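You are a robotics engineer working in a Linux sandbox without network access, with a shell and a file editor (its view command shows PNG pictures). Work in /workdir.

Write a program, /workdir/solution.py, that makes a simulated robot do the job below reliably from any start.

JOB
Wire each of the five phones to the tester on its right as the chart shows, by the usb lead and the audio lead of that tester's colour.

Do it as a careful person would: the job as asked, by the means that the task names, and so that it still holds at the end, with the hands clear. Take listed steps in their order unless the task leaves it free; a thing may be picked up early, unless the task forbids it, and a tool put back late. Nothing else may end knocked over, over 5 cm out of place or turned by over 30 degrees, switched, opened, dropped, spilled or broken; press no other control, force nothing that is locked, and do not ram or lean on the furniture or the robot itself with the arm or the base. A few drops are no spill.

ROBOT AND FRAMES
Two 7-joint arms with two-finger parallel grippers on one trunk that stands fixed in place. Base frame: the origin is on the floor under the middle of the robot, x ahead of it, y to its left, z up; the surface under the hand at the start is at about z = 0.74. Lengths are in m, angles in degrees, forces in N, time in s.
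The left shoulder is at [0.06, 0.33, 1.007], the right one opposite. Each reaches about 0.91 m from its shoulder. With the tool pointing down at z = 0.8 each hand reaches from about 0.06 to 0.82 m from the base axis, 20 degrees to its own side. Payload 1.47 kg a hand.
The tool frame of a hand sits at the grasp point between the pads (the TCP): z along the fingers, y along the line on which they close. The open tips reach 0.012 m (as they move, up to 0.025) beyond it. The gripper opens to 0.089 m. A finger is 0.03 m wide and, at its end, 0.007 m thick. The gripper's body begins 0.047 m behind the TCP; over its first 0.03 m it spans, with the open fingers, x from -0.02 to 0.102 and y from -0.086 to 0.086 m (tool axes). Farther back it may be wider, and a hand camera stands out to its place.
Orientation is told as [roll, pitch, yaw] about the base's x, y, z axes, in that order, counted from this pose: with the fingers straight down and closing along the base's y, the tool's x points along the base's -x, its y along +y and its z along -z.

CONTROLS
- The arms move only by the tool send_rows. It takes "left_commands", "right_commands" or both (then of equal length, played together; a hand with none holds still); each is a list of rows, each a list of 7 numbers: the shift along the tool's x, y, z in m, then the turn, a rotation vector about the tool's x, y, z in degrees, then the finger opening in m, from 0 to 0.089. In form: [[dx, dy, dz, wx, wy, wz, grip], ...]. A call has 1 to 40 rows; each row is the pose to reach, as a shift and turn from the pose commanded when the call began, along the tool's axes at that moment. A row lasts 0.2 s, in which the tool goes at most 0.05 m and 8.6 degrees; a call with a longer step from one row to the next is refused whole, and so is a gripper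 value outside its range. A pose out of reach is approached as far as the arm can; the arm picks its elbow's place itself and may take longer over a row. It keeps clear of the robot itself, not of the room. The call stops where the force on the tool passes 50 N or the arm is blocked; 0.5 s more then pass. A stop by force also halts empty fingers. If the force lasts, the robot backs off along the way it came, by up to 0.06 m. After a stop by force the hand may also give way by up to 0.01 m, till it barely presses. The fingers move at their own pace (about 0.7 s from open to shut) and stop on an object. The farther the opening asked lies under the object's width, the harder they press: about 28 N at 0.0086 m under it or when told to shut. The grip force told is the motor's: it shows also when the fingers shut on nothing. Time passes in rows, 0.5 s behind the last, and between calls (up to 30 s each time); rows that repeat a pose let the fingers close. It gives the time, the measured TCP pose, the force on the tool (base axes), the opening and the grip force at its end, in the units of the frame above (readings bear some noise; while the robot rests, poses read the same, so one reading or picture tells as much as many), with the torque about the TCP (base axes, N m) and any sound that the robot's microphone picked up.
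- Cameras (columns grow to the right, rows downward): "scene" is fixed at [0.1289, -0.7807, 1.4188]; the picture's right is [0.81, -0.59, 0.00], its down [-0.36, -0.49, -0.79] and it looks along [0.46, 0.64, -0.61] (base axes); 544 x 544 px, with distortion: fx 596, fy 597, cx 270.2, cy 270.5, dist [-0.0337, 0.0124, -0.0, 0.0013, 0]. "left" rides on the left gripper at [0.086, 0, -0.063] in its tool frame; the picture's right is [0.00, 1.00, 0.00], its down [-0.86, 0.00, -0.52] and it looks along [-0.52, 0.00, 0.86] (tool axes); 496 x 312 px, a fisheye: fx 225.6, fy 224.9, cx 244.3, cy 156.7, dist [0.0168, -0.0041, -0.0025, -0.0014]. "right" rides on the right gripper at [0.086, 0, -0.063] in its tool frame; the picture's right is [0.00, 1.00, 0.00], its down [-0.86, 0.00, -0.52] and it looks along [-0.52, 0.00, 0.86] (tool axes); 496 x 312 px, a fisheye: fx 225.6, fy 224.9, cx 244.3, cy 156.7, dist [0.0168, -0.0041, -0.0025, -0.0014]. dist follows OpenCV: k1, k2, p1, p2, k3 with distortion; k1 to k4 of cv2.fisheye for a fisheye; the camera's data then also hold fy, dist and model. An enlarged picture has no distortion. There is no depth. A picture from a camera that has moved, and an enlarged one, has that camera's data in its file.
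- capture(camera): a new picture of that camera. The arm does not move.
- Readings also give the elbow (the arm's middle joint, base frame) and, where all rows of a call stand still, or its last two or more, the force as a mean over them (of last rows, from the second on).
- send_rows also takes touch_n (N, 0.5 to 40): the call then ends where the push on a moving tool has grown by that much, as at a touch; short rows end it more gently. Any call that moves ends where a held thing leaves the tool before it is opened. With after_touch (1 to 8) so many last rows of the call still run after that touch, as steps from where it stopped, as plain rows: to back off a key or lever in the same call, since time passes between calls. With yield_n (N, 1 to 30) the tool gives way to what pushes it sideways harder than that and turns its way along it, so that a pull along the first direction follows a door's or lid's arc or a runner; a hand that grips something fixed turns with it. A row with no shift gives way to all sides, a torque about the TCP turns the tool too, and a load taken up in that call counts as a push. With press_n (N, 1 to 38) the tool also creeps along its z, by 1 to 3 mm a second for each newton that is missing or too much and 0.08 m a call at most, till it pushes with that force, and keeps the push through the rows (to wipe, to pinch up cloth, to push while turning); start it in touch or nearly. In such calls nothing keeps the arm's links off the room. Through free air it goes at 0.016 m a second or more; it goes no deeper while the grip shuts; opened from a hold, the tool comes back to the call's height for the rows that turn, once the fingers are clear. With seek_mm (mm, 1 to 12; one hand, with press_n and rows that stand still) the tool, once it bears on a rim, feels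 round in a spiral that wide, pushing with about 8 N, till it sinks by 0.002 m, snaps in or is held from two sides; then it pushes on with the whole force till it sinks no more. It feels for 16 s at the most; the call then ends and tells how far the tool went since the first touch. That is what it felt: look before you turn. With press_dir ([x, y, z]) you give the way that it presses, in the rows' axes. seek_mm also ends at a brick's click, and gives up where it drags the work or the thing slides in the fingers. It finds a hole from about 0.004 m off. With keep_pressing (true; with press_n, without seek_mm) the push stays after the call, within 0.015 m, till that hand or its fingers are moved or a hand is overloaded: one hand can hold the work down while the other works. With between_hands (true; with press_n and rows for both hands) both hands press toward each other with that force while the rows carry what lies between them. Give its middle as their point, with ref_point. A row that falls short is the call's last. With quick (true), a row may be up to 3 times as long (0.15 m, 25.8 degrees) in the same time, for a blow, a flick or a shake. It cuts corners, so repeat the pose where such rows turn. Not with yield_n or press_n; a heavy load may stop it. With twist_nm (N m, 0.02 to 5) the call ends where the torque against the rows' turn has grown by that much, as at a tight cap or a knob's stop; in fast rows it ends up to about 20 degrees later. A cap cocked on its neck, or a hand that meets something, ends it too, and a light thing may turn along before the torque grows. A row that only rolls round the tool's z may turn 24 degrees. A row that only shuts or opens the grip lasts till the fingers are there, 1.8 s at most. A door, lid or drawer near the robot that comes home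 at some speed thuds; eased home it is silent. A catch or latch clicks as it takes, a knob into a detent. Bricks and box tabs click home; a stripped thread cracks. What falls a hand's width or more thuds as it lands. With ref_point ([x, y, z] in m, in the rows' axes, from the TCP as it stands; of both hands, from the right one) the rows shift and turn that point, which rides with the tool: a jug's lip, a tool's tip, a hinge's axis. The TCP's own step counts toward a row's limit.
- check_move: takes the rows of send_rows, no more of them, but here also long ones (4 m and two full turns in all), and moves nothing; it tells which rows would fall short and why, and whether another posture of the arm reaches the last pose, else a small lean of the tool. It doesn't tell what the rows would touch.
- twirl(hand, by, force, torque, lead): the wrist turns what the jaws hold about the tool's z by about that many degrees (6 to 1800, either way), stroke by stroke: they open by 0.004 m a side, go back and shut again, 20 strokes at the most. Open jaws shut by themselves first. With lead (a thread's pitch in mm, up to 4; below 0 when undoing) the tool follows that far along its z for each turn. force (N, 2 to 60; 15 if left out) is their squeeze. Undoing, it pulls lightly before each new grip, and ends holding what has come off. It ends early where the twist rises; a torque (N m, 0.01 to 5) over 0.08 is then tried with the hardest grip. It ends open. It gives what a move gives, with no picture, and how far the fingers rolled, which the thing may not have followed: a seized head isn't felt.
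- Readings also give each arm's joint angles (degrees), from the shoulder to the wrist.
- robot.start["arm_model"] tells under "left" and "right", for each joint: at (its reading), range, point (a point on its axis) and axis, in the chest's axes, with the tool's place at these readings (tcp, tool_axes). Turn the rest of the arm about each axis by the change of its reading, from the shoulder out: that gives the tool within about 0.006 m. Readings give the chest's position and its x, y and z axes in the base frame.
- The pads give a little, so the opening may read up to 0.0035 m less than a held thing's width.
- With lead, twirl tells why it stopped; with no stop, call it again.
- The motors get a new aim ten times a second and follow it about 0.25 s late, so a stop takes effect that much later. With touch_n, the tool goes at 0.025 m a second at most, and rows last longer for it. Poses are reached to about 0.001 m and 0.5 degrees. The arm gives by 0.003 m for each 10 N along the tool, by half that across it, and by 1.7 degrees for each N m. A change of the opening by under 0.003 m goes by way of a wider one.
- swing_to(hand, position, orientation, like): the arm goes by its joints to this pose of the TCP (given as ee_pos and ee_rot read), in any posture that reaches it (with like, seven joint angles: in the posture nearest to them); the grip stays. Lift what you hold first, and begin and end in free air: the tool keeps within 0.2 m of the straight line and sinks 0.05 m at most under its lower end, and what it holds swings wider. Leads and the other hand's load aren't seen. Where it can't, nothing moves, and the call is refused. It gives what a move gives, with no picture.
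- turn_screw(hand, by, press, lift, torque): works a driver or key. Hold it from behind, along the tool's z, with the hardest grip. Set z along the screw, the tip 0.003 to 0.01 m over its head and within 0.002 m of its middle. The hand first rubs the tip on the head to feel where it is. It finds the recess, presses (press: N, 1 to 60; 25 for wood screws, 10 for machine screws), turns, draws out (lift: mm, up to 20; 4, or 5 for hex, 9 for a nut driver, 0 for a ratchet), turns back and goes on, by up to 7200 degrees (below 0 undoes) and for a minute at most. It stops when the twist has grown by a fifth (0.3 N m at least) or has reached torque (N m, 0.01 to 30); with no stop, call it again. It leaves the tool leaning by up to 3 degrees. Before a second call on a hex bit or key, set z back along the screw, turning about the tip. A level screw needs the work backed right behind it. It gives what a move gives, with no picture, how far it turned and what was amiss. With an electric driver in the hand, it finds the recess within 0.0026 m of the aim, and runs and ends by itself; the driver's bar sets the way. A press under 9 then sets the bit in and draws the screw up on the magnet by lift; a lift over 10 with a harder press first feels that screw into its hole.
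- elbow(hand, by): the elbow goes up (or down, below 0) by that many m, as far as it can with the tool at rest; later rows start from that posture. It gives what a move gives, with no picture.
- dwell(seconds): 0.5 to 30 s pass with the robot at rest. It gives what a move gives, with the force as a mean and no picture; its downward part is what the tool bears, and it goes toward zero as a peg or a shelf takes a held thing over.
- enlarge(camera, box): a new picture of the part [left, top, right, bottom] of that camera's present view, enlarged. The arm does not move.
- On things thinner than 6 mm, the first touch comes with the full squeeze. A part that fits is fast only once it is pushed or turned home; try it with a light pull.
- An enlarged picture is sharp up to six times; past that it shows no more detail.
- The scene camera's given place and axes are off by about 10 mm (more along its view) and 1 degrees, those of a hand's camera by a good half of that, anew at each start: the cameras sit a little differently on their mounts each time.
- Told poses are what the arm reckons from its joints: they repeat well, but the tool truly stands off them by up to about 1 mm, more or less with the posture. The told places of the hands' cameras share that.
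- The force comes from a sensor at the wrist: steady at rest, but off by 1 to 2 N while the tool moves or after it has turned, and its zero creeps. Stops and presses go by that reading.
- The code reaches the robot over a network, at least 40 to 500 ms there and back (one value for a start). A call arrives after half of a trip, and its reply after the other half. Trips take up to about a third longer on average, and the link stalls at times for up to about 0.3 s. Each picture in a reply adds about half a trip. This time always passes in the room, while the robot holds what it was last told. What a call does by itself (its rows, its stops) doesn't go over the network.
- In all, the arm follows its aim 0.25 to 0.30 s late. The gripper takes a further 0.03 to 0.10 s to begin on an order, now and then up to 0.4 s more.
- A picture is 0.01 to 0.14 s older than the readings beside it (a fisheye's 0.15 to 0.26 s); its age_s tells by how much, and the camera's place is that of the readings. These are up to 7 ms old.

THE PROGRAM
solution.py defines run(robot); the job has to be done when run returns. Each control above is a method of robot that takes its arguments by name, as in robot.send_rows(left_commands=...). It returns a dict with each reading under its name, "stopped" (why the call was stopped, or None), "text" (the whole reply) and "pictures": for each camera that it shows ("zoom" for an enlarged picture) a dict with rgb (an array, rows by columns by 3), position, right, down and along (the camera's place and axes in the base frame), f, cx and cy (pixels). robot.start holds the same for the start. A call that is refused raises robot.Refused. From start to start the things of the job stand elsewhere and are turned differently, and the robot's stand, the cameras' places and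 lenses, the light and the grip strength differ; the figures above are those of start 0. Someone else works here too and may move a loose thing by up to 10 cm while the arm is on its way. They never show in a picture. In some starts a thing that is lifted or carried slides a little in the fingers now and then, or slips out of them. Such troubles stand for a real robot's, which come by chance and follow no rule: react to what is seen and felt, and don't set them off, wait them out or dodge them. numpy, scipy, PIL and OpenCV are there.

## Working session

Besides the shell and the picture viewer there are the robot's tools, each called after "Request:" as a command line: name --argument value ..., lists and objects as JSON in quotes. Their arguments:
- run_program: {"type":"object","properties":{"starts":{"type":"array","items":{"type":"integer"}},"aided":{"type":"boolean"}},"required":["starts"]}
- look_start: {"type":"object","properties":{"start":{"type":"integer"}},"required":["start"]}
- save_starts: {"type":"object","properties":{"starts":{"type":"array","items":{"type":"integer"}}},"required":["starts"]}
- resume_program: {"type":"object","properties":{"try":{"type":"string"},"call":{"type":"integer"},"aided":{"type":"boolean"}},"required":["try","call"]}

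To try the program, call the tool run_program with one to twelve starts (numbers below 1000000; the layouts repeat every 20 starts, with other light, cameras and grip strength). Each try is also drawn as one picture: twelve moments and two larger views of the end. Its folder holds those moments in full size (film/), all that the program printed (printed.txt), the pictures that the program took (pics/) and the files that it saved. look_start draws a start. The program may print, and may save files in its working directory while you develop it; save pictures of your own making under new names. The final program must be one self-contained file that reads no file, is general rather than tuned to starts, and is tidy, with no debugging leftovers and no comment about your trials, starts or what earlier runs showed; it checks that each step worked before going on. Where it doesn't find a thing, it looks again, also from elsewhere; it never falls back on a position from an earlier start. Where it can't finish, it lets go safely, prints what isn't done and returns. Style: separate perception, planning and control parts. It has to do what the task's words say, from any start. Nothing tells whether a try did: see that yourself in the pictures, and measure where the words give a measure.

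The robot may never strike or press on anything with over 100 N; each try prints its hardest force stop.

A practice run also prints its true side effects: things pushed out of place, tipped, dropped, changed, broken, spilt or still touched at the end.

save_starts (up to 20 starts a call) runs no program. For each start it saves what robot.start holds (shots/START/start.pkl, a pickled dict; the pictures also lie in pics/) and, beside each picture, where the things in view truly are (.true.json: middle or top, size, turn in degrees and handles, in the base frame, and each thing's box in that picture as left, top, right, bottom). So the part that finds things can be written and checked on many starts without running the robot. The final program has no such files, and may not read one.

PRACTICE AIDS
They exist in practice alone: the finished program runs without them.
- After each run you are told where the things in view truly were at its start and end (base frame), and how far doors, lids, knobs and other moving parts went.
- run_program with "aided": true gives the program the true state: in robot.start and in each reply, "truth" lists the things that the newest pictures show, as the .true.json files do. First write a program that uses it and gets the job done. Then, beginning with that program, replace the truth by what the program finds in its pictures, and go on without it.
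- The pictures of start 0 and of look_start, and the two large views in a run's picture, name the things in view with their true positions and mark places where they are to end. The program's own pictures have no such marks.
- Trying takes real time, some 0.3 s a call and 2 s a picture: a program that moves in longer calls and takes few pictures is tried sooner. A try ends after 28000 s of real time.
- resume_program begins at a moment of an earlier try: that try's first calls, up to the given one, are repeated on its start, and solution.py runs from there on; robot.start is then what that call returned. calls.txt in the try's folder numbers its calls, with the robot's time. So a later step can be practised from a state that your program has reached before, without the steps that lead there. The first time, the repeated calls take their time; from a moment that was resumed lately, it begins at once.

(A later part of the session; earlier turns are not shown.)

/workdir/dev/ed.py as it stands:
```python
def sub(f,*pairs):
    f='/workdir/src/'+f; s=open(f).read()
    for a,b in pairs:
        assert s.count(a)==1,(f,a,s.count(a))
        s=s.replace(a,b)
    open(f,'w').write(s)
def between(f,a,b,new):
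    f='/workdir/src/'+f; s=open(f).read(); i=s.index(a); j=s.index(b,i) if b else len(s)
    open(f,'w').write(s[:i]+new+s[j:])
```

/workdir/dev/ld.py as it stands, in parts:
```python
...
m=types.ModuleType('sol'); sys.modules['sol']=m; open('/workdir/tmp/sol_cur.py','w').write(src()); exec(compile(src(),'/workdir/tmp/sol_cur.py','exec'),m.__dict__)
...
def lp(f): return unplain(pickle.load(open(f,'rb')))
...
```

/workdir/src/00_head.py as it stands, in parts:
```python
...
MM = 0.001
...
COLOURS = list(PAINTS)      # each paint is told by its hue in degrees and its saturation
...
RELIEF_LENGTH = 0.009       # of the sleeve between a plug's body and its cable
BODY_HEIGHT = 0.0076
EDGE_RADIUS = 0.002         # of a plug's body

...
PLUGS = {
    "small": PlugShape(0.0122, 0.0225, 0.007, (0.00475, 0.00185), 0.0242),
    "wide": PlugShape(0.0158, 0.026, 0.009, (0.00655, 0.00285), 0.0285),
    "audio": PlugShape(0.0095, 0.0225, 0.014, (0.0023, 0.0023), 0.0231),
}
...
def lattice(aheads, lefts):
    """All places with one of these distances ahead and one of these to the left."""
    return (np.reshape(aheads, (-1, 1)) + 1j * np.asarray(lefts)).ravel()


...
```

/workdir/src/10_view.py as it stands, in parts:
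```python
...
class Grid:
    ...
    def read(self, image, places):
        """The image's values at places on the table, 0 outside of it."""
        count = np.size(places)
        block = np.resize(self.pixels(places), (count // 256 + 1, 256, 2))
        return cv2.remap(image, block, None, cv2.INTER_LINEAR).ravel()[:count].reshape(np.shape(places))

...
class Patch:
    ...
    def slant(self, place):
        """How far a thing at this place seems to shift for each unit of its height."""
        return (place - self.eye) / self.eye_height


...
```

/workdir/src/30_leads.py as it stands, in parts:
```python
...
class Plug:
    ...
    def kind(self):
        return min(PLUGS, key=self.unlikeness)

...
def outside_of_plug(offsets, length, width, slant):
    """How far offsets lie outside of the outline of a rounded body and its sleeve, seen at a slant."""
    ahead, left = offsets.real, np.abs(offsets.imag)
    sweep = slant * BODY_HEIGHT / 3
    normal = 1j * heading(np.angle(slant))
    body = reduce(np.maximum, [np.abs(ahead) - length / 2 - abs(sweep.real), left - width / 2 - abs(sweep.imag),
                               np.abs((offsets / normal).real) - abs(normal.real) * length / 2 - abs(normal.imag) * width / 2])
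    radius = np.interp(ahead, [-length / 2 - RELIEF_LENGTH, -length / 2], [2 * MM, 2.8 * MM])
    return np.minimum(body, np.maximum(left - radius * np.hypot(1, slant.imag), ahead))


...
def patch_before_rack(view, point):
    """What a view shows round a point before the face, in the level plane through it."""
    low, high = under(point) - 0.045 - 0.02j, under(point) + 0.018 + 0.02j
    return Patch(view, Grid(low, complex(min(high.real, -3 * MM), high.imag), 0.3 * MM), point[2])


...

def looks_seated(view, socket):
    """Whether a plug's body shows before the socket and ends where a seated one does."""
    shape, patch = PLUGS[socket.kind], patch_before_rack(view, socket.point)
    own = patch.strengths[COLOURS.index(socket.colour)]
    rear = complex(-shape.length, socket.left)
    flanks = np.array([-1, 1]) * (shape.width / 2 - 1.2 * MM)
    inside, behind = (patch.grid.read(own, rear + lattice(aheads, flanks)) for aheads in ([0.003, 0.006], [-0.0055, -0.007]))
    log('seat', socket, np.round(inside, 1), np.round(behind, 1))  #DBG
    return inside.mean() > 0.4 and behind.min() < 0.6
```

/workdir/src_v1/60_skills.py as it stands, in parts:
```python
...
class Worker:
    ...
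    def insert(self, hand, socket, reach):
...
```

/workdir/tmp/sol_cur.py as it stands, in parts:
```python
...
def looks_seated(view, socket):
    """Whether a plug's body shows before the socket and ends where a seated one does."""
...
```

```bash
cd /workdir && grep -v '^    ' runs/012_start3/log.txt | cut -c1-260 | head -50; echo; grep -v '^    ' runs/012_start12/log.txt | cut -c1-260 | head -70; cat dev/sh.py dev/sv.py dev/tail.py
```

```text
swung left [39.8, -13.5, -1.7, 113.9, -0.4, 79.6, -141.8] [-63.2, 36.0, 121.4, 112.5, -30.2, 88.1, -115.4] [0.168, 0.444, 1.2599] 3.4 None
swung right [74.7, -42.8, -41.0, 122.2, -26.5, 92.4, -139.0] [-88.8, 54.3, 134.1, 120.8, -36.8, 100.6, -127.8] [0.1022, -0.5461, 1.2069] 8.1 None
rack (Frame(origin=array([ 0.5539, -0.1485,  0.74  ]), yaw=np.float64(-0.01000356008437131)), ['red', 'yellow', 'green', 'blue', 'purple'])
sightings [8, 8]
sightings [30, 31]
sightings [31, 31]
cal [(array([ 0.5519, -0.1423,  0.7406]), np.float64(0.01), array([ 0.0061, -0.0044,  0.0009, -0.0053,  0.0009, -0.0081])), (array([ 0.5519, -0.1428,  0.7406]), np.float64(0.01), array([-0.001 , -0.0023, -0.0063,  0.0026,  0.0024, -0.0083]))]
saved cal 1 wall 56
swung left [-50.6, 27.9, 96.5, 100.9, -16.5, 93.1, -129.7] [-50.2, 29.0, 96.9, 100.8, -17.4, 93.4, -128.9] [0.1869, 0.401, 1.2661] 55.7 None
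saved survey 1 wall 66
saved close 1 wall 72
close rup/l was (-109.6,217.1) 18 [('(-109.8,217.6)', 18, '23.8x12.1 m0.10'), ('(-97.5,177.1)', 18, '27.3x15.9 m0.11')]
grasp open 21.2 0.003 [18.  0.]
saved held 1 wall 91
fit (0.8,-0.4) yaw -0.7 24.1x12.4 m0.20
held reach [16.9 0.0 0.6] plug [0.8 0.2 0.0] droop 0.5 mouth [0.0 0.3 -0.1]
push True [1.3 -0.2 0.6 0.5 0.9 -0.1]
saved held 2 wall 108
fit (0.0,-0.6) yaw -1.3 23.5x12.7 m0.20
held reach [16.9 0.0 0.6] plug [0.0 0.3 0.0] droop 3.0 mouth [0.0 0.4 -0.4]
TEST small 0.003 0  z3.2 w12.4 tilt0 push+1.3 after tilt-3 dx0.9 dz-0.9
swung left [-53.0, 20.8, 94.1, 101.5, -10.6, 91.2, -135.4] [-52.7, 22.1, 94.6, 101.5, -11.6, 91.4, -134.4] [0.1659, 0.383, 1.2799] 100.3 None
saved survey 2 wall 126
saved close 2 wall 132
close rup/l was (-81.9,350.0) 4 [('(-79.1,348.0)', 2, '25.8x13.1 m0.09')]
grasp open 22.1 0.0045 [2. 0.]
TEST small 0.0045 0  the fingers did not get just the plug
swung left [-53.2, 20.8, 94.4, 101.8, -10.7, 91.0, -135.2] [-52.9, 22.0, 94.9, 101.8, -11.7, 91.2, -134.2] [0.165, 0.3829, 1.2801] 120.2 None
saved survey 3 wall 145
saved close 3 wall 150
close rup/l was (-82.1,350.3) 5 [('(-79.3,348.1)', 3, '25.9x13.1 m0.09')]
grasp open 22.1 None [3. 0.]
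TEST small None 7 light the fingers did not get just the plug
swung left [-53.0, 22.1, 95.2, 101.8, -11.8, 91.4, -134.7] [-53.0, 22.1, 95.2, 101.8, -11.8, 91.4, -134.7] [0.1661, 0.3831, 1.28] 140.5 None
saved survey 4 wall 164
saved close 4 wall 169
close rup/l was (-82.2,348.9) 5 [('(-79.9,347.0)', 3, '25.8x13.0 m0.09')]
grasp open 22.0 None [3. 0.]
TEST small None 7 free the fingers did not get just the plug
swung left [-51.6, 22.6, 93.9, 101.0, -12.0, 92.0, -134.4] [-51.6, 22.6, 93.9, 101.0, -12.0, 92.0, -134.4] [0.1691, 0.383, 1.279] 161.0 None
saved survey 5 wall 183
saved close 5 wall 189
close rup/l was (-82.2,349.3) 6 [('(-79.5,347.4)', 3, '25.7x13.0 m0.09')]
grasp open 22.0 None [3. 0.]
TEST small None 12 light the fingers did not get just the plug
swung left [-51.7, 22.0, 93.9, 101.3, -11.8, 91.7, -134.7] [-51.5, 23.0, 94.3, 101.2, -12.6, 91.9, -134.0] [0.1699, 0.384, 1.278] 181.4 None
saved survey 6 wall 204
saved close 6 wall 210
close rup/l was (-81.8,349.1) 6 [('(-79.2,347.0)', 3, '25.7x13.0 m0.09')]
grasp open 22.0 None [3. 0.]

swung left [39.8, -13.5, -13.5, 114.9, -3.2, 78.4, -152.7] [-70.0, 42.1, 119.1, 112.5, -35.9, 90.9, -123.8] [0.1641, 0.4808, 1.2422] 3.7 None
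rack (Frame(origin=array([ 0.6998, -0.0177,  0.74  ]), yaw=np.float64(0.007310538456891003)), ['red', 'yellow', 'green', 'blue', 'purple'])
sightings [8, 8]
sightings [23, 26]
sightings [23, 26]
cal [(array([0.7016, 0.0082, 0.7419]), np.float64(0.09), array([ 0.0068, -0.0019,  0.0174, -0.0036,  0.0012, -0.0009])), (array([0.7011, 0.0087, 0.7409]), np.float64(0.09), array([ 0.0081,  0.0032, -0.0161, -0.0047,  0.0032,  0.0028]))]
saved cal 1 wall 56
saved survey 1 wall 65
saved close 1 wall 72
close bap/r was (-105.9,-360.1) -21 [('(-121.0,-399.5)', -21, '22.6x8.8 m0.12'), ('(-106.5,-360.2)', -20, '22.7x9.3 m0.13')]
grasp open 18.5 0.003 [-20.   0.]
saved held 1 wall 102
fit (-0.1,-2.5) yaw -4.5 22.7x8.8 m0.23
held reach [18.4 0.0 0.7] plug [-0.1 0.0 0.0] droop 2.0 mouth [0.0 -0.4 -0.0]
push True [0.2 0.4 0.1 -0.3 0.3 0.3]
saved held 2 wall 124
fit (0.3,-2.2) yaw -4.5 22.8x8.8 m0.22
held reach [18.4 0.0 0.7] plug [0.3 0.4 0.0] droop 1.0 mouth [0.0 -0.2 0.1]
TEST audio 0.003 0  z3.1 w9.5 tilt0 push+0.2 after tilt0 dx-0.4 dz0.0
saved survey 2 wall 143
saved survey 3 wall 152
saved close 2 wall 159
close gat/r was (-119.8,91.2) -27 [('(-101.1,129.8)', -26, '22.6x8.7 m0.11'), ('(-119.9,92.1)', -27, '22.6x8.9 m0.12')]
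grasp open 18.5 None [-27.   0.]
saved held 3 wall 179
fit (0.7,-2.2) yaw -4.1 23.5x8.2 m0.26
held reach [18.9 0.0 4.3] plug [-0.2 0.3 0.8] droop -2.0 mouth [0.0 0.0 -0.1]
push False [-5.6 0.1 0.5 -0.1 0.4 0.0]
push False [-1.9 0.1 -1.6 -0.2 0.1 -0.2]
push True [-0.6 -0.4 0.0 0.1 0.4 0.2]
saved held 4 wall 218
fit (-0.7,-2.0) yaw -3.9 22.3x8.2 m0.26
held reach [18.9 0.0 4.3] plug [-0.7 0.1 0.0] droop 4.5 mouth [0.0 -0.2 -0.1]
TEST audio None 7 light z-0.5 w9.5 tilt0 push--5.6 L(F5)--5.6 push--1.9 L(F5)--2.3 push+-0.6 after tilt-4 dx1.0 dz-0.6
saved survey 4 wall 237
saved close 3 wall 243
close gat/r was (-81.1,-57.4) -3 [('(-81.0,-57.1)', -4, '22.8x9.0 m0.13'), ('(-60.8,-104.8)', 3, '22.3x10.7 m0.25')]
grasp open 15.5 None [-4.  0.]
saved held 5 wall 260
fit (-0.2,-2.7) yaw -4.2 23.3x8.6 m0.24
held reach [17.7 0.0 4.1] plug [-0.6 -0.3 0.4] droop -1.0 mouth [0.0 -0.0 0.1]
push False [-5.9 -0.4 0.2 -0.3 0.4 -0.1]
push True [-3.4 -0.5 0.1 0.0 -0.2 -0.1]
saved held 6 wall 291
fit (3.0,-2.2) yaw -3.1 24.3x7.9 m0.28
held reach [17.7 0.0 4.1] plug [0.5 -0.0 2.2] droop -5.5 mouth [0.0 -0.2 -0.2]
TEST audio None 7 free z-0.3 w9.5 tilt-0 push--5.9 w9.5 push+-3.4 after tilt6 dx-1.6 dz0.0
saved survey 5 wall 314
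saved close 4 wall 321
close gat/r was (-80.7,-58.1) -2 [('(-79.9,-57.9)', -3, '22.4x8.9 m0.12'), ('(-60.9,-104.8)', 3, '23.1x10.1 m0.25')]
grasp open 15.5 None [-3.  0.]
saved held 7 wall 336
fit (-0.1,-2.1) yaw -4.0 23.3x8.3 m0.24
held reach [17.6 0.0 4.4] plug [-0.3 0.2 0.2] droop -0.5 mouth [0.0 -0.1 -0.2]
push False [-15.3 -0.6 -0.1 0.2 -0.1 -0.1]
seek False [-14.4 -1.2 -0.5 0.2 -0.2 -0.1]
push False [-13.7 -0.8 -0.7 0.1 0.0 0.1]
push False [-13.3 -0.0 0.4 0.2 0.0 0.1]
push False [-12.8 -1.7 -1.0 -0.1 0.0 -0.4]
saved held 8 wall 394
fit (-2.4,-1.5) yaw -3.2 21.0x8.1 m0.22
held reach [17.6 0.0 4.4] plug [-3.8 0.1 1.8] droop 13.5 mouth [0.0 -0.2 -0.2]
TEST audio None 12 light z-0.6 w9.5 tilt0 push--15.3 seek--14.4 L(F5)--13.9 push--13.7 L(F5)--13.2 push--13.3 L(F5)--12.9 push--12.8 after tilt-13 dx5.3 dz-4.7
swung right [-15.1, 25.9, 35.2, 72.3, -10.0, 100.5, -161.7] [-35.2, 44.5, 78.3, 70.3, -35.0, 108.8, -145.6] [0.2639, -0.411, 1.2091] 283.6 None
saved survey 6 wall 417
saved close 5 wall 424
close gat/r was (-84.5,-59.5) -2 [('(-83.5,-58.9)', -3, '22.6x9.0 m0.12'), ('(-60.3,-104.8)', 3, '23.2x10.1 m0.25')]
grasp open 15.5 None [-3.  0.]
saved held 9 wall 438
fit (0.2,-2.4) yaw -4.5 23.1x8.5 m0.24
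# usage: sh.py run name1 name2 ... [--cols n] [--size s]
import sys; sys.path.insert(0,'dev')
from ld import *
a=sys.argv[1:]; cols=4; size=380
if '--cols' in a: i=a.index('--cols'); cols=int(a[i+1]); del a[i:i+2]
if '--size' in a: i=a.index('--size'); size=int(a[i+1]); del a[i:i+2]
run=a[0]; ims=[]
for n in a[1:]:
    if 'start' in n: run=n; continue
    d=lp(f'runs/{run}/{n}.pkl'); v=d[0]
    for x in (v if isinstance(v,list) else [v]):
        im=x.rgb; s=size/max(im.shape[:2]); im=cv2.resize(im,None,fx=s,fy=s,interpolation=cv2.INTER_AREA)
        im=np.pad(im,((0,size+2-im.shape[0]),(0,size+2-im.shape[1]),(0,0)))
        cv2.putText(im,run[9:]+':'+n,(4,14),0,0.45,(255,0,255),1); ims.append(im)
while len(ims)%cols: ims.append(ims[0]*0)
cv2.imwrite('tmp/a.png',np.vstack([np.hstack(ims[i:i+cols]) for i in range(0,len(ims),cols)])[:,:,::-1])
# usage: sv.py run n1 n2 ...  : top-down true-colour mosaics of surveys
import sys; sys.path.insert(0,'dev')
from ld import *
def mosaic(views,hw=0.56,cell=0.0014,u0=-0.36,u1=0.02):
    g=Grid(complex(u0,-hw),complex(u1,hw),cell); out=np.zeros((*g.shape,3),np.uint8); near=np.full(g.shape,9.)
    for v in views:
        P=above(g.places,0.002); im=np.moveaxis(v.sample(P,[cv2.GaussianBlur(v.rgb,(0,0),0.5)[...,i].copy() for i in range(3)]),0,-1)
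        d=np.abs(g.places.imag-v.position[1])+1e-3*np.abs(g.places.imag-under(v.position+0.35*v.axes[:,2]).imag); b=v.shows(P)&(d<near); out[b]=im[b]; near[b]=d[b]
    return out[::-1,::-1].copy()
if __name__=='__main__':
    ims=[]; run=None
    for n in sys.argv[1:]:
        if 'start' in n: run=n; continue
        d=lp(f'runs/{run}/survey{int(n):02d}.pkl'); im=mosaic(d[0]); cv2.putText(im,run[9:]+':s'+n,(4,im.shape[0]-6),0,0.5,(255,0,255),1); ims.append(np.pad(im,((0,3),(0,3),(0,0))))
    while len(ims)%2: ims.append(ims[0]*0)
    cv2.imwrite('tmp/a.png',np.vstack([np.hstack(ims[i:i+2]) for i in range(0,len(ims),2)])[:,:,::-1])
import pickle as _pk, time as _tm, collections as _co
_n=_co.Counter(); _t0=_tm.time()
np.set_printoptions(suppress=True,precision=4,linewidth=250)
def log(*a):
    with open('log.txt','a') as f: print(*a,file=f)
def save(name,x):
    def plain(o):
        if isinstance(o,View): return dict(_='View',picture=o.picture,position=o.position,axes=o.axes)
        if isinstance(o,(Plug,Socket,Frame)): return dict(_=type(o).__name__,**o.__dict__)
        if isinstance(o,(list,tuple,set)): return [plain(i) for i in o]
        if isinstance(o,dict) and 'rgb' not in o: return {k:plain(v) for k,v in o.items()}
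        return o
    _n[name]+=1; _pk.dump(plain(x),open('%s%02d.pkl'%(name,_n[name]),'wb')); log('saved',name,_n[name],'wall %.0f'%(_tm.time()-_t0))
def mm(p):
    p=np.array(p,float); return '['+' '.join(['%.1f'%(v*1000) for v in p[:3]]+['%.1f'%(v/DEG) for v in p[3:]])+']'
def cmm(c): return '(%.1f,%.1f)'%(c.real*1000,c.imag*1000)
def short(s):
    k=s.end.socket; return k.colour[0]+k.lead[0]+k.device[0]+'/'+s.arm.side[0]+(('r' if len(s.way)>4 else 'b' if s.width>0.005 else 'c') if isinstance(s,Move) else '')
```

View /workdir/runs/012_start3/film.png

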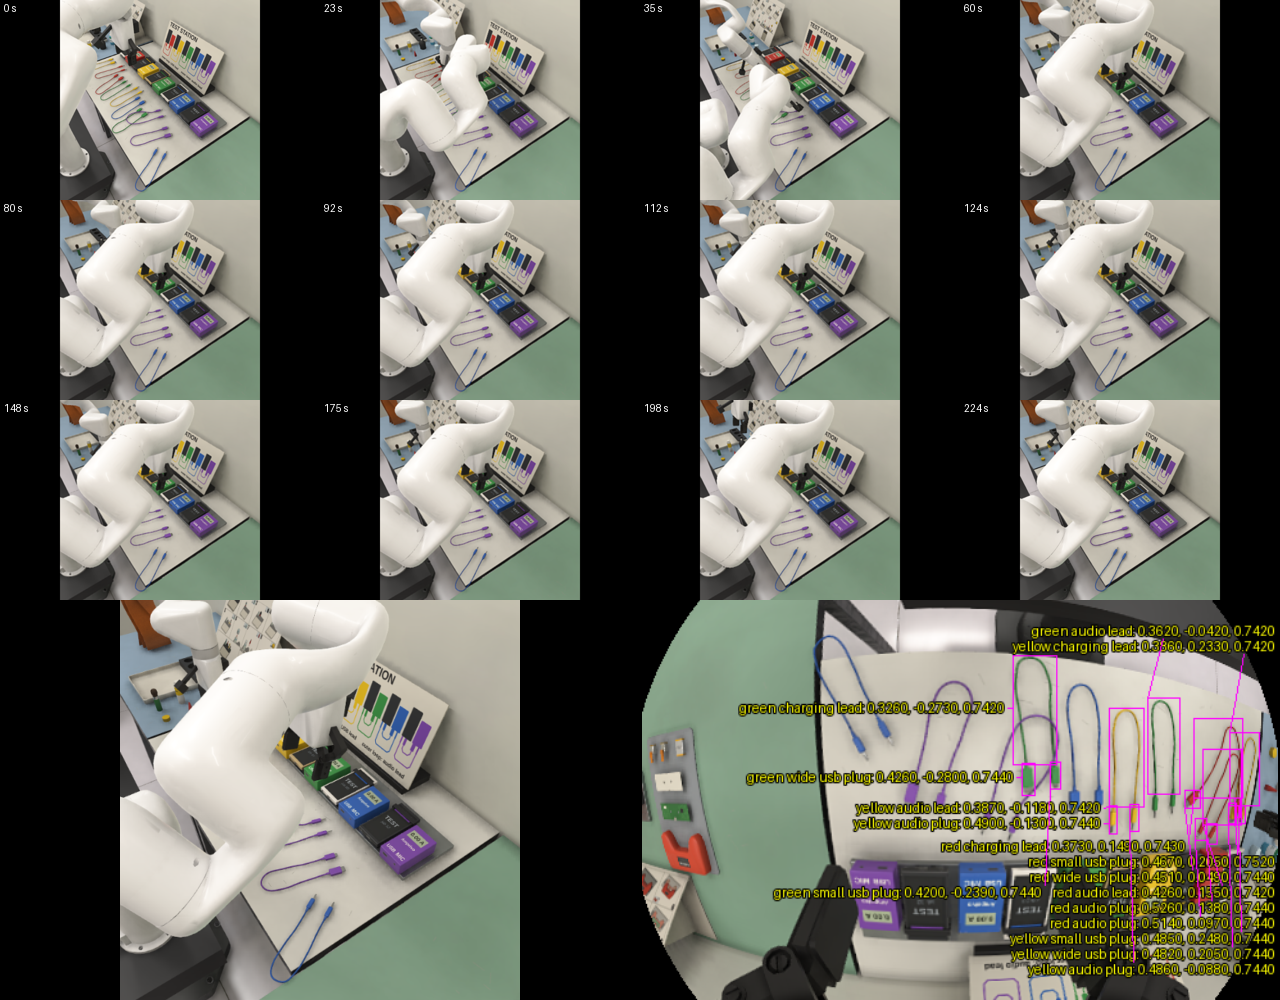

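```bash
cd /workdir && for r in runs/011_*; do grep -h -B3 '^push False' $r/log.txt | grep -E '^(push|seek|held|plug)' | cut -c1-170 | head -24; done | head -70; cat dev/an.py dev/hl.sh dev/ld.py dev/ed.py; ls runs/011_*/seat*
```

```text
held purple audio lead into the phone reach [17.4 0.0 4.3] plug (1.8,-0.8) yaw 0.3 21.6x10.2 m0.19 mouth [0.0 0.2 0.1]
push False [-4.4 -0.1 1.3 -0.4 0.4 0.1]
held purple audio lead into the phone reach [17.3 0.0 4.7] plug (2.4,-0.7) yaw 0.1 18.9x10.5 m0.21 mouth [0.0 0.2 -0.1]
push False [-10.7 0.2 0.6 -0.3 0.2 -0.1]
held green usb lead into the tester reach [17.2 0.0 4.4] plug (3.9,-0.5) yaw 0.4 24.2x17.2 m0.25 mouth [0.0 0.3 -0.0]
push False [-3.2 0.6 1.6 0.0 -0.2 -0.2]
held red audio lead into the phone reach [17.3 0.0 5.1] plug (1.5,-0.5) yaw -1.3 21.4x9.2 m0.29 mouth [0.0 -0.4 -0.7]
push False [-12.7 -0.4 0.9 -0.1 0.1 -0.1]
held red audio lead into the phone reach [17.8 0.0 4.9] plug (1.3,-0.4) yaw -1.4 22.0x9.1 m0.29 mouth [0.0 -0.2 -0.5]
push False [-4.5 -1.0 0.9 0.1 0.2 0.1]
held blue usb lead into the phone reach [17.0 0.0 4.3] plug (-1.2,-0.9) yaw -2.8 23.9x12.0 m0.19 mouth [0.0 0.2 0.6]
push False [-5.3 0.3 -0.9 0.1 0.6 0.1]
held blue audio lead into the phone reach [17.9 0.0 4.3] plug (0.0,-1.4) yaw -4.4 22.6x9.0 m0.24 mouth [0.0 -0.8 0.9]
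push False [-12.8 0.3 -0.5 -0.1 0.6 -0.1]
held red usb lead into the tester reach [17.8 0.0 5.0] plug (3.6,-1.3) yaw -0.7 23.7x17.4 m0.22 mouth False
push False [-2.2 -0.3 1.5 0.1 0.2 -0.0]
held red usb lead into the tester reach [17.3 0.0 5.2] plug (3.1,-1.2) yaw 0.3 23.5x17.3 m0.22 mouth False
push False [-5.8 -0.1 -0.8 -0.2 0.4 -0.2]
held yellow audio lead into the tester reach [17.5 0.0 5.2] plug (1.5,-1.7) yaw -3.3 22.8x9.8 m0.23 mouth False
push False [-4.0 -0.4 0.5 0.1 0.2 -0.2]
held purple audio lead into the tester reach [17.3 0.0 4.4] plug (0.9,-0.3) yaw 0.7 21.5x9.8 m0.20 mouth [0.0 -0.2 0.8]
push False [-11.0 -0.4 0.1 -0.1 0.5 -0.1]
held yellow audio lead into the phone reach [18.4 0.0 5.0] plug (0.3,-1.6) yaw -3.7 22.3x9.1 m0.22 mouth [0.0 -0.0 0.0]
push False [-3.3 -1.4 0.9 0.2 0.0 -0.4]
held yellow usb lead into the phone reach [18.1 0.0 2.8] plug (1.3,-1.7) yaw -2.6 15.2x13.5 m0.28 mouth [0.0 0.4 -0.2]
push False [-2.2 -0.7 -1.2 0.5 0.8 -0.3]
# compact story of a run: one token per step
import sys,re
for run in sys.argv[1:]:
    out=[]; last=''
    for l in open(f'/workdir/runs/{run}/log.txt'):
        l=l.strip()
        if l.startswith('saved'):
            p=l.split(); last=p[1][0]+p[2]
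            if p[1]=='survey': out.append('\n s'+p[2]+':')
        elif l.startswith('relay'):
            m=re.match(r"relay \('(\w+)', '(\w+)'\) (\d) hang (\d+).*landing (\S+)",l); out.append(f'R{m[3]} {m[1][0]}{m[2][0]} {last} h{m[4]} {m[5]}')
        elif l.startswith('close'):
            m=re.match(r"close (\w+) (\w+) lead into the (\w+)",l); out.append(f'P {m[1][0]}{m[2][0]}{m[3][0]} {last}')
        elif l.startswith('held'):
            m=re.search(r"plug (\S+) yaw (\S+) (\S+)x",l); out.append(f'{last}{m[1]}L{m[3]}')
        elif l.startswith('push') or l.startswith('seek'):
            p=l.split(); out.append('ok' if p[1]=='True' and p[0]=='push' else f'{p[0].upper()}-{p[1]}{p[2]}]')
        elif l.startswith('SETBACK'): out.append('!!'+l.split(') ')[1][4:])
    print('==',run,' '.join(out))
#!/bin/bash
# high-level log with picture numbers
awk '/^saved/{last=$2 sprintf("%02d",$3); if($2=="survey") printf "[s%d] ",$3; next} /^    |^offers|^leads|^swung|^seat|^rack/{next} {if($1=="close"||$1=="relay"||$1=="held") print last, $0; else print $0}' /workdir/runs/$1/log.txt | sed 's/ lead into the / /; s/time: .*//' | cut -c1-${2:-200}
import glob,json,cv2,numpy as np,sys,types
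def src(parts=None):
    fs=sorted(glob.glob('/workdir/src/*.py'))
    return ''.join(open(f).read() for f in fs)
m=types.ModuleType('sol'); sys.modules['sol']=m; open('/workdir/tmp/sol_cur.py','w').write(src()); exec(compile(src(),'/workdir/tmp/sol_cur.py','exec'),m.__dict__)
globals().update({k:v for k,v in m.__dict__.items() if not k.startswith('__')})
def load(f):
    d=json.load(open(f[:-4]+'.json')); d={k:(np.array(v) if isinstance(v,list) else v) for k,v in d.items()}
    d['rgb']=cv2.imread(f)[:,:,::-1].copy(); return d
np.set_printoptions(suppress=True,precision=4,linewidth=200)
def truth(st,cam='left'):
    out={}
    for cam in('left','right','scene'):
        for x in json.load(open(f'shots/{st}/pics/000_{cam}.true.json'))['things']: out[(x['name'],tuple(x['centre']))]=x
    return list(out.values())
import pickle
def unplain(o):
    if isinstance(o,dict) and '_' in o:
        d=dict(o); t=d.pop('_')
        if t=='View':
            v=View.__new__(View); v.__dict__.update(d); v.rgb=d['picture']['rgb']; return v
        return m.__dict__[t](**d)
    if isinstance(o,list): return [unplain(i) for i in o]
    if isinstance(o,dict) and 'rgb' not in o: return {k:unplain(v) for k,v in o.items()}
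    return o
def lp(f): return unplain(pickle.load(open(f,'rb')))
def mm(p):
    p=np.array(p,float); return '['+' '.join(['%.1f'%(v*1000) for v in p[:3]]+['%.1f'%(v/DEG) for v in p[3:]])+']'
def cmm(c): return '(%.1f,%.1f)'%(c.real*1000,c.imag*1000)
m.log=print; m.save=lambda *a:None; m.mm=mm; m.cmm=cmm
def short(s):
    k=s.end.socket; return k.colour[0]+k.lead[0]+k.device[0]+'/'+s.arm.side[0]+(('r' if len(s.way)>4 else 'b' if s.width>0.005 else 'c') if isinstance(s,Move) else '')
m.short=short
def sub(f,*pairs):
    f='/workdir/src/'+f; s=open(f).read()
    for a,b in pairs:
        assert s.count(a)==1,(f,a,s.count(a))
        s=s.replace(a,b)
    open(f,'w').write(s)
def between(f,a,b,new):
    f='/workdir/src/'+f; s=open(f).read(); i=s.index(a); j=s.index(b,i) if b else len(s)
    open(f,'w').write(s[:i]+new+s[j:])
runs/011_start1/seat01.pkl
runs/011_start1/seat02.pkl
runs/011_start1/seat03.pkl
runs/011_start1/seat04.pkl
runs/011_start1/seat05.pkl
runs/011_start1/seat06.pkl
runs/011_start1/seat07.pkl
runs/011_start11/seat01.pkl
runs/011_start11/seat02.pkl
runs/011_start11/seat03.pkl
runs/011_start11/seat04.pkl
runs/011_start11/seat05.pkl
runs/011_start12/seat01.pkl
runs/011_start12/seat02.pkl
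runs/011_start12/seat03.pkl
runs/011_start12/seat04.pkl
runs/011_start12/seat05.pkl
runs/011_start12/seat06.pkl
runs/011_start12/seat07.pkl
runs/011_start12/seat08.pkl
runs/011_start12/seat09.pkl
runs/011_start12/seat10.pkl
runs/011_start12/seat11.pkl
runs/011_start16/seat01.pkl
runs/011_start16/seat02.pkl
runs/011_start16/seat03.pkl
runs/011_start16/seat04.pkl
runs/011_start16/seat05.pkl
runs/011_start16/seat06.pkl
runs/011_start3/seat01.pkl
runs/011_start3/seat02.pkl
runs/011_start3/seat03.pkl
runs/011_start3/seat04.pkl
runs/011_start3/seat05.pkl
runs/011_start3/seat06.pkl
runs/011_start7/seat01.pkl
runs/011_start7/seat02.pkl
runs/011_start7/seat03.pkl
runs/011_start7/seat04.pkl
runs/011_start7/seat05.pkl
runs/011_start7/seat06.pkl
runs/011_start7/seat07.pkl
```

```bash
cd /workdir && cat > dev/t_seat.py <<'E'
import sys; sys.path.insert(0,'dev')
from ld import *
m.log=lambda *a: L.append(a)
for f in sorted(glob.glob('runs/%s/seat*.pkl'%sys.argv[1])):
    d=lp(f); v=d[0]
    for s in d[1]:
        L=[]; ok=looks_seated(v,s); ins,beh=L[0][2],L[0][3]
        if not ok or ins.mean()<0.7 or beh.min()>0.3: print(f[5:],s,ok,ins,beh)
E
python3 dev/t_seat.py '011_*'
```

```text
011_start1/seat04.pkl green usb lead into the tester False [0. 0. 0. 0.] [0. 0. 0. 0.]
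011_start1/seat04.pkl green usb lead into the phone False [0. 0. 0. 0.] [0. 0. 0. 0.]
011_start1/seat05.pkl green usb lead into the tester False [0. 0. 0. 0.] [0. 0. 0. 0.]
011_start1/seat05.pkl green usb lead into the phone False [0. 0. 0. 0.] [0. 0. 0. 0.]
011_start12/seat01.pkl red audio lead into the phone False [0. 0. 0. 0.] [0. 0. 0. 0.]
011_start12/seat01.pkl red audio lead into the tester True [0. 1. 0. 1.] [0. 0. 0. 0.]
011_start12/seat02.pkl red audio lead into the phone False [0. 0. 0. 0.] [0. 0. 0. 0.]
011_start12/seat07.pkl red audio lead into the tester True [0. 1. 0. 1.] [0. 0. 0. 0.]
011_start16/seat05.pkl purple usb lead into the tester False [0. 1. 0. 0.] [0. 1. 0. 1.]
011_start16/seat06.pkl purple usb lead into the tester False [0. 0. 0. 0.] [0. 1. 0. 1.]
011_start3/seat02.pkl yellow audio lead into the phone False [0. 0. 0. 0.] [0. 0. 0. 0.]
011_start3/seat03.pkl yellow audio lead into the phone False [0. 0. 0. 0.] [0. 0. 0. 0.]
011_start7/seat01.pkl red usb lead into the phone False [0. 0. 0. 0.] [0. 0. 0. 0.]
011_start7/seat01.pkl red usb lead into the tester False [0. 0. 0. 0.] [0. 0. 0. 0.]
011_start7/seat02.pkl red usb lead into the phone False [0. 0. 0. 0.] [0. 0. 0. 0.]
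011_start7/seat02.pkl red usb lead into the tester False [0. 0. 0. 0.] [0. 0. 0. 0.]
011_start7/seat04.pkl green usb lead into the tester False [0. 0. 0. 0.] [0.5 0.  0.8 0. ]
011_start7/seat05.pkl green usb lead into the tester False [0. 0. 0. 0.] [1.  0.  0.8 0. ]
```

```bash
cd /workdir && python3 dev/sh.py 011_start1 seat01 seat04 011_start12 seat01 seat07 011_start16 seat05 011_start7 seat01 seat04 seat03 --size 400
```

```text
(no output)
```

View /workdir/tmp/a.png

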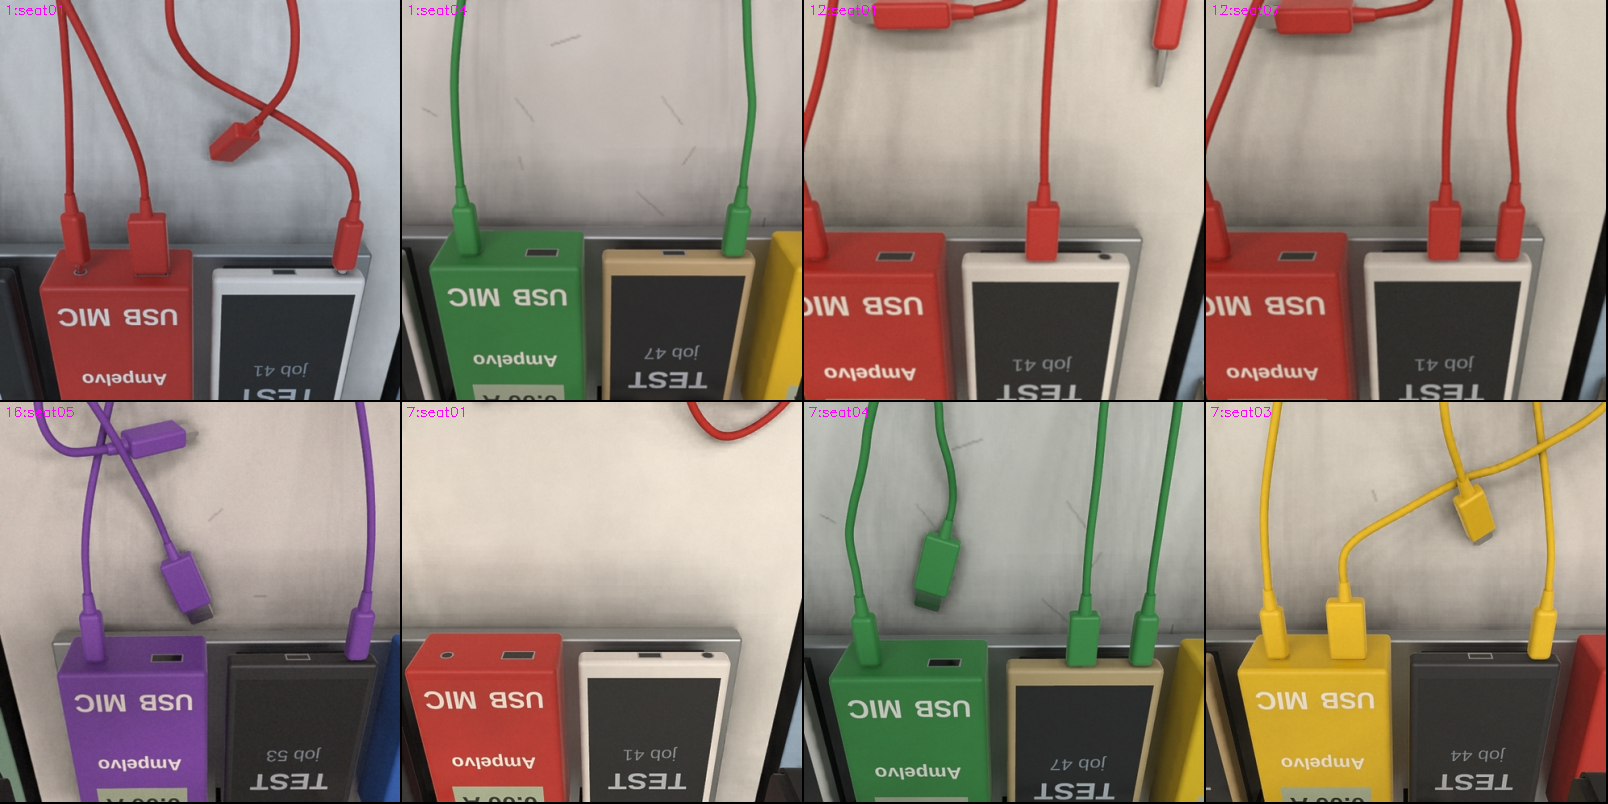

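```bash
cd /workdir && cat > /tmp/e.py <<'E'
import sys; sys.path.insert(0,'dev')
from ed import *
between('30_leads.py','def looks_seated',None,'''def seat_gap(view, socket):
    """How far the plug in a socket stands out from where a seated one ends, or None if there is none."""
    shape, patch = PLUGS[socket.kind], patch_before_rack(view, socket.point)
    rear, step = complex(-shape.length, socket.left), 0.25 * MM
    aheads, lefts = np.arange(0.008, -0.012, -step), np.arange(-0.012, 0.012, step)
    own = patch.grid.read(patch.strengths[COLOURS.index(socket.colour)], rear + lattice(aheads, lefts))
    widths = own.reshape(len(aheads), -1).sum(axis=1) * step
    body = np.median(widths[:16])
    if body < 0.7 * shape.width:
        return None
    end = aheads[np.argmax(widths < body - 0.3 * (shape.width - 2 * SLEEVE_RADIUS))]
    return -end - patch.slant(rear).real * BODY_HEIGHT / 3
''')
sub('00_head.py',('BODY_HEIGHT = 0.0076\n','SLEEVE_RADIUS = 0.0028\nBODY_HEIGHT = 0.0076\n'))
sub('30_leads.py',('[2 * MM, 2.8 * MM]','[2 * MM, SLEEVE_RADIUS]'))
E
python3 /tmp/e.py; cat > dev/t_seat.py <<'E'
import sys; sys.path.insert(0,'dev')
from ld import *
for r in sorted(glob.glob('runs/'+sys.argv[1])):
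  o=[]
  for f in sorted(glob.glob(r+'/seat*.pkl')):
    d=lp(f); v=d[0]
    o.append(f[-6:-4]+':'+' '.join(s.colour[0]+s.kind[0]+('--' if (g:=seat_gap(v,s)) is None else '%.1f'%(g*1e3)) for s in sorted(d[1],key=lambda s:-s.left)))
  print(r[5:],' | '.join(o))
E
python3 dev/t_seat.py '011_*'
```

```text
011_start1 01:ra1.2 rw1.5 ra4.5 | 02:ra4.2 | 03:ya-1.5 ys-0.0 yw0.0 ya-1.8 | 04:ga-1.4 gs-- gw-- ga-1.4 | 05:gs-- gw-- | 06:bs0.9 bw-0.4 ba-0.9 | 07:pa-0.7 pw-0.4 pa-1.7
011_start11 01:ra-0.9 rs0.6 rw0.4 ra-1.2 | 02:ya-0.7 yw0.6 ya0.1 | 03:ga-1.2 gw0.1 ga0.3 | 04:ba-0.9 bs0.4 bw0.4 ba-1.1 | 05:pa-0.9 ps0.3 pw0.1 pa-1.2
011_start12 01:ra-- rs0.3 ra-2.7 | 02:ra-- | 03:ya-1.2 ys0.3 yw0.2 ya-1.7 | 04:ga-1.2 gs-0.2 gw-0.4 ga-1.7 | 05:ba-1.1 bs-0.1 bw-0.3 ba-1.9 | 06:pa-1.1 ps-0.1 pw-0.3 pa-1.6 | 07:ra-1.7 rs-0.2 ra-1.9 | 08:ya-0.9 ys0.3 yw0.1 ya-1.7 | 09:ga-0.9 gs-0.1 gw-0.1 ga-1.4 | 10:ba-1.7 bs-0.7 bw-0.9 ba-2.2 | 11:pa-1.9 ps-0.6 pw-0.8 pa-2.1
011_start16 01:ra-1.4 rs0.1 rw-0.2 ra-1.7 | 02:ya-1.4 ys0.1 yw0.1 ya-1.4 | 03:ga-1.7 gs-0.2 gw-0.6 ga-1.7 | 04:ba-5.4 bs-0.7 bw-0.6 ba-1.9 | 05:pa-2.2 pw-- pa-2.2 | 06:pw--
011_start3 01:ra-1.5 rs0.0 rw0.1 ra-1.5 | 02:ya-- ys0.5 | 03:ya-- | 04:ga-1.7 gs-0.5 gw-0.4 ga-1.7 | 05:ba-1.2 bs0.3 bw0.1 ba-1.4 | 06:pa-1.2 ps0.0 pw0.1 pa-1.2
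011_start7 01:rs-- rw-- | 02:rs-- rw-- | 03:ya-1.1 yw0.7 ya-1.1 | 04:ga-1.2 gs0.1 gw-- ga-1.4 | 05:gw-- | 06:ba-0.7 bs0.6 bw0.4 ba-1.2 | 07:pa-1.2 ps0.3 pw0.4 pa-1.4
```

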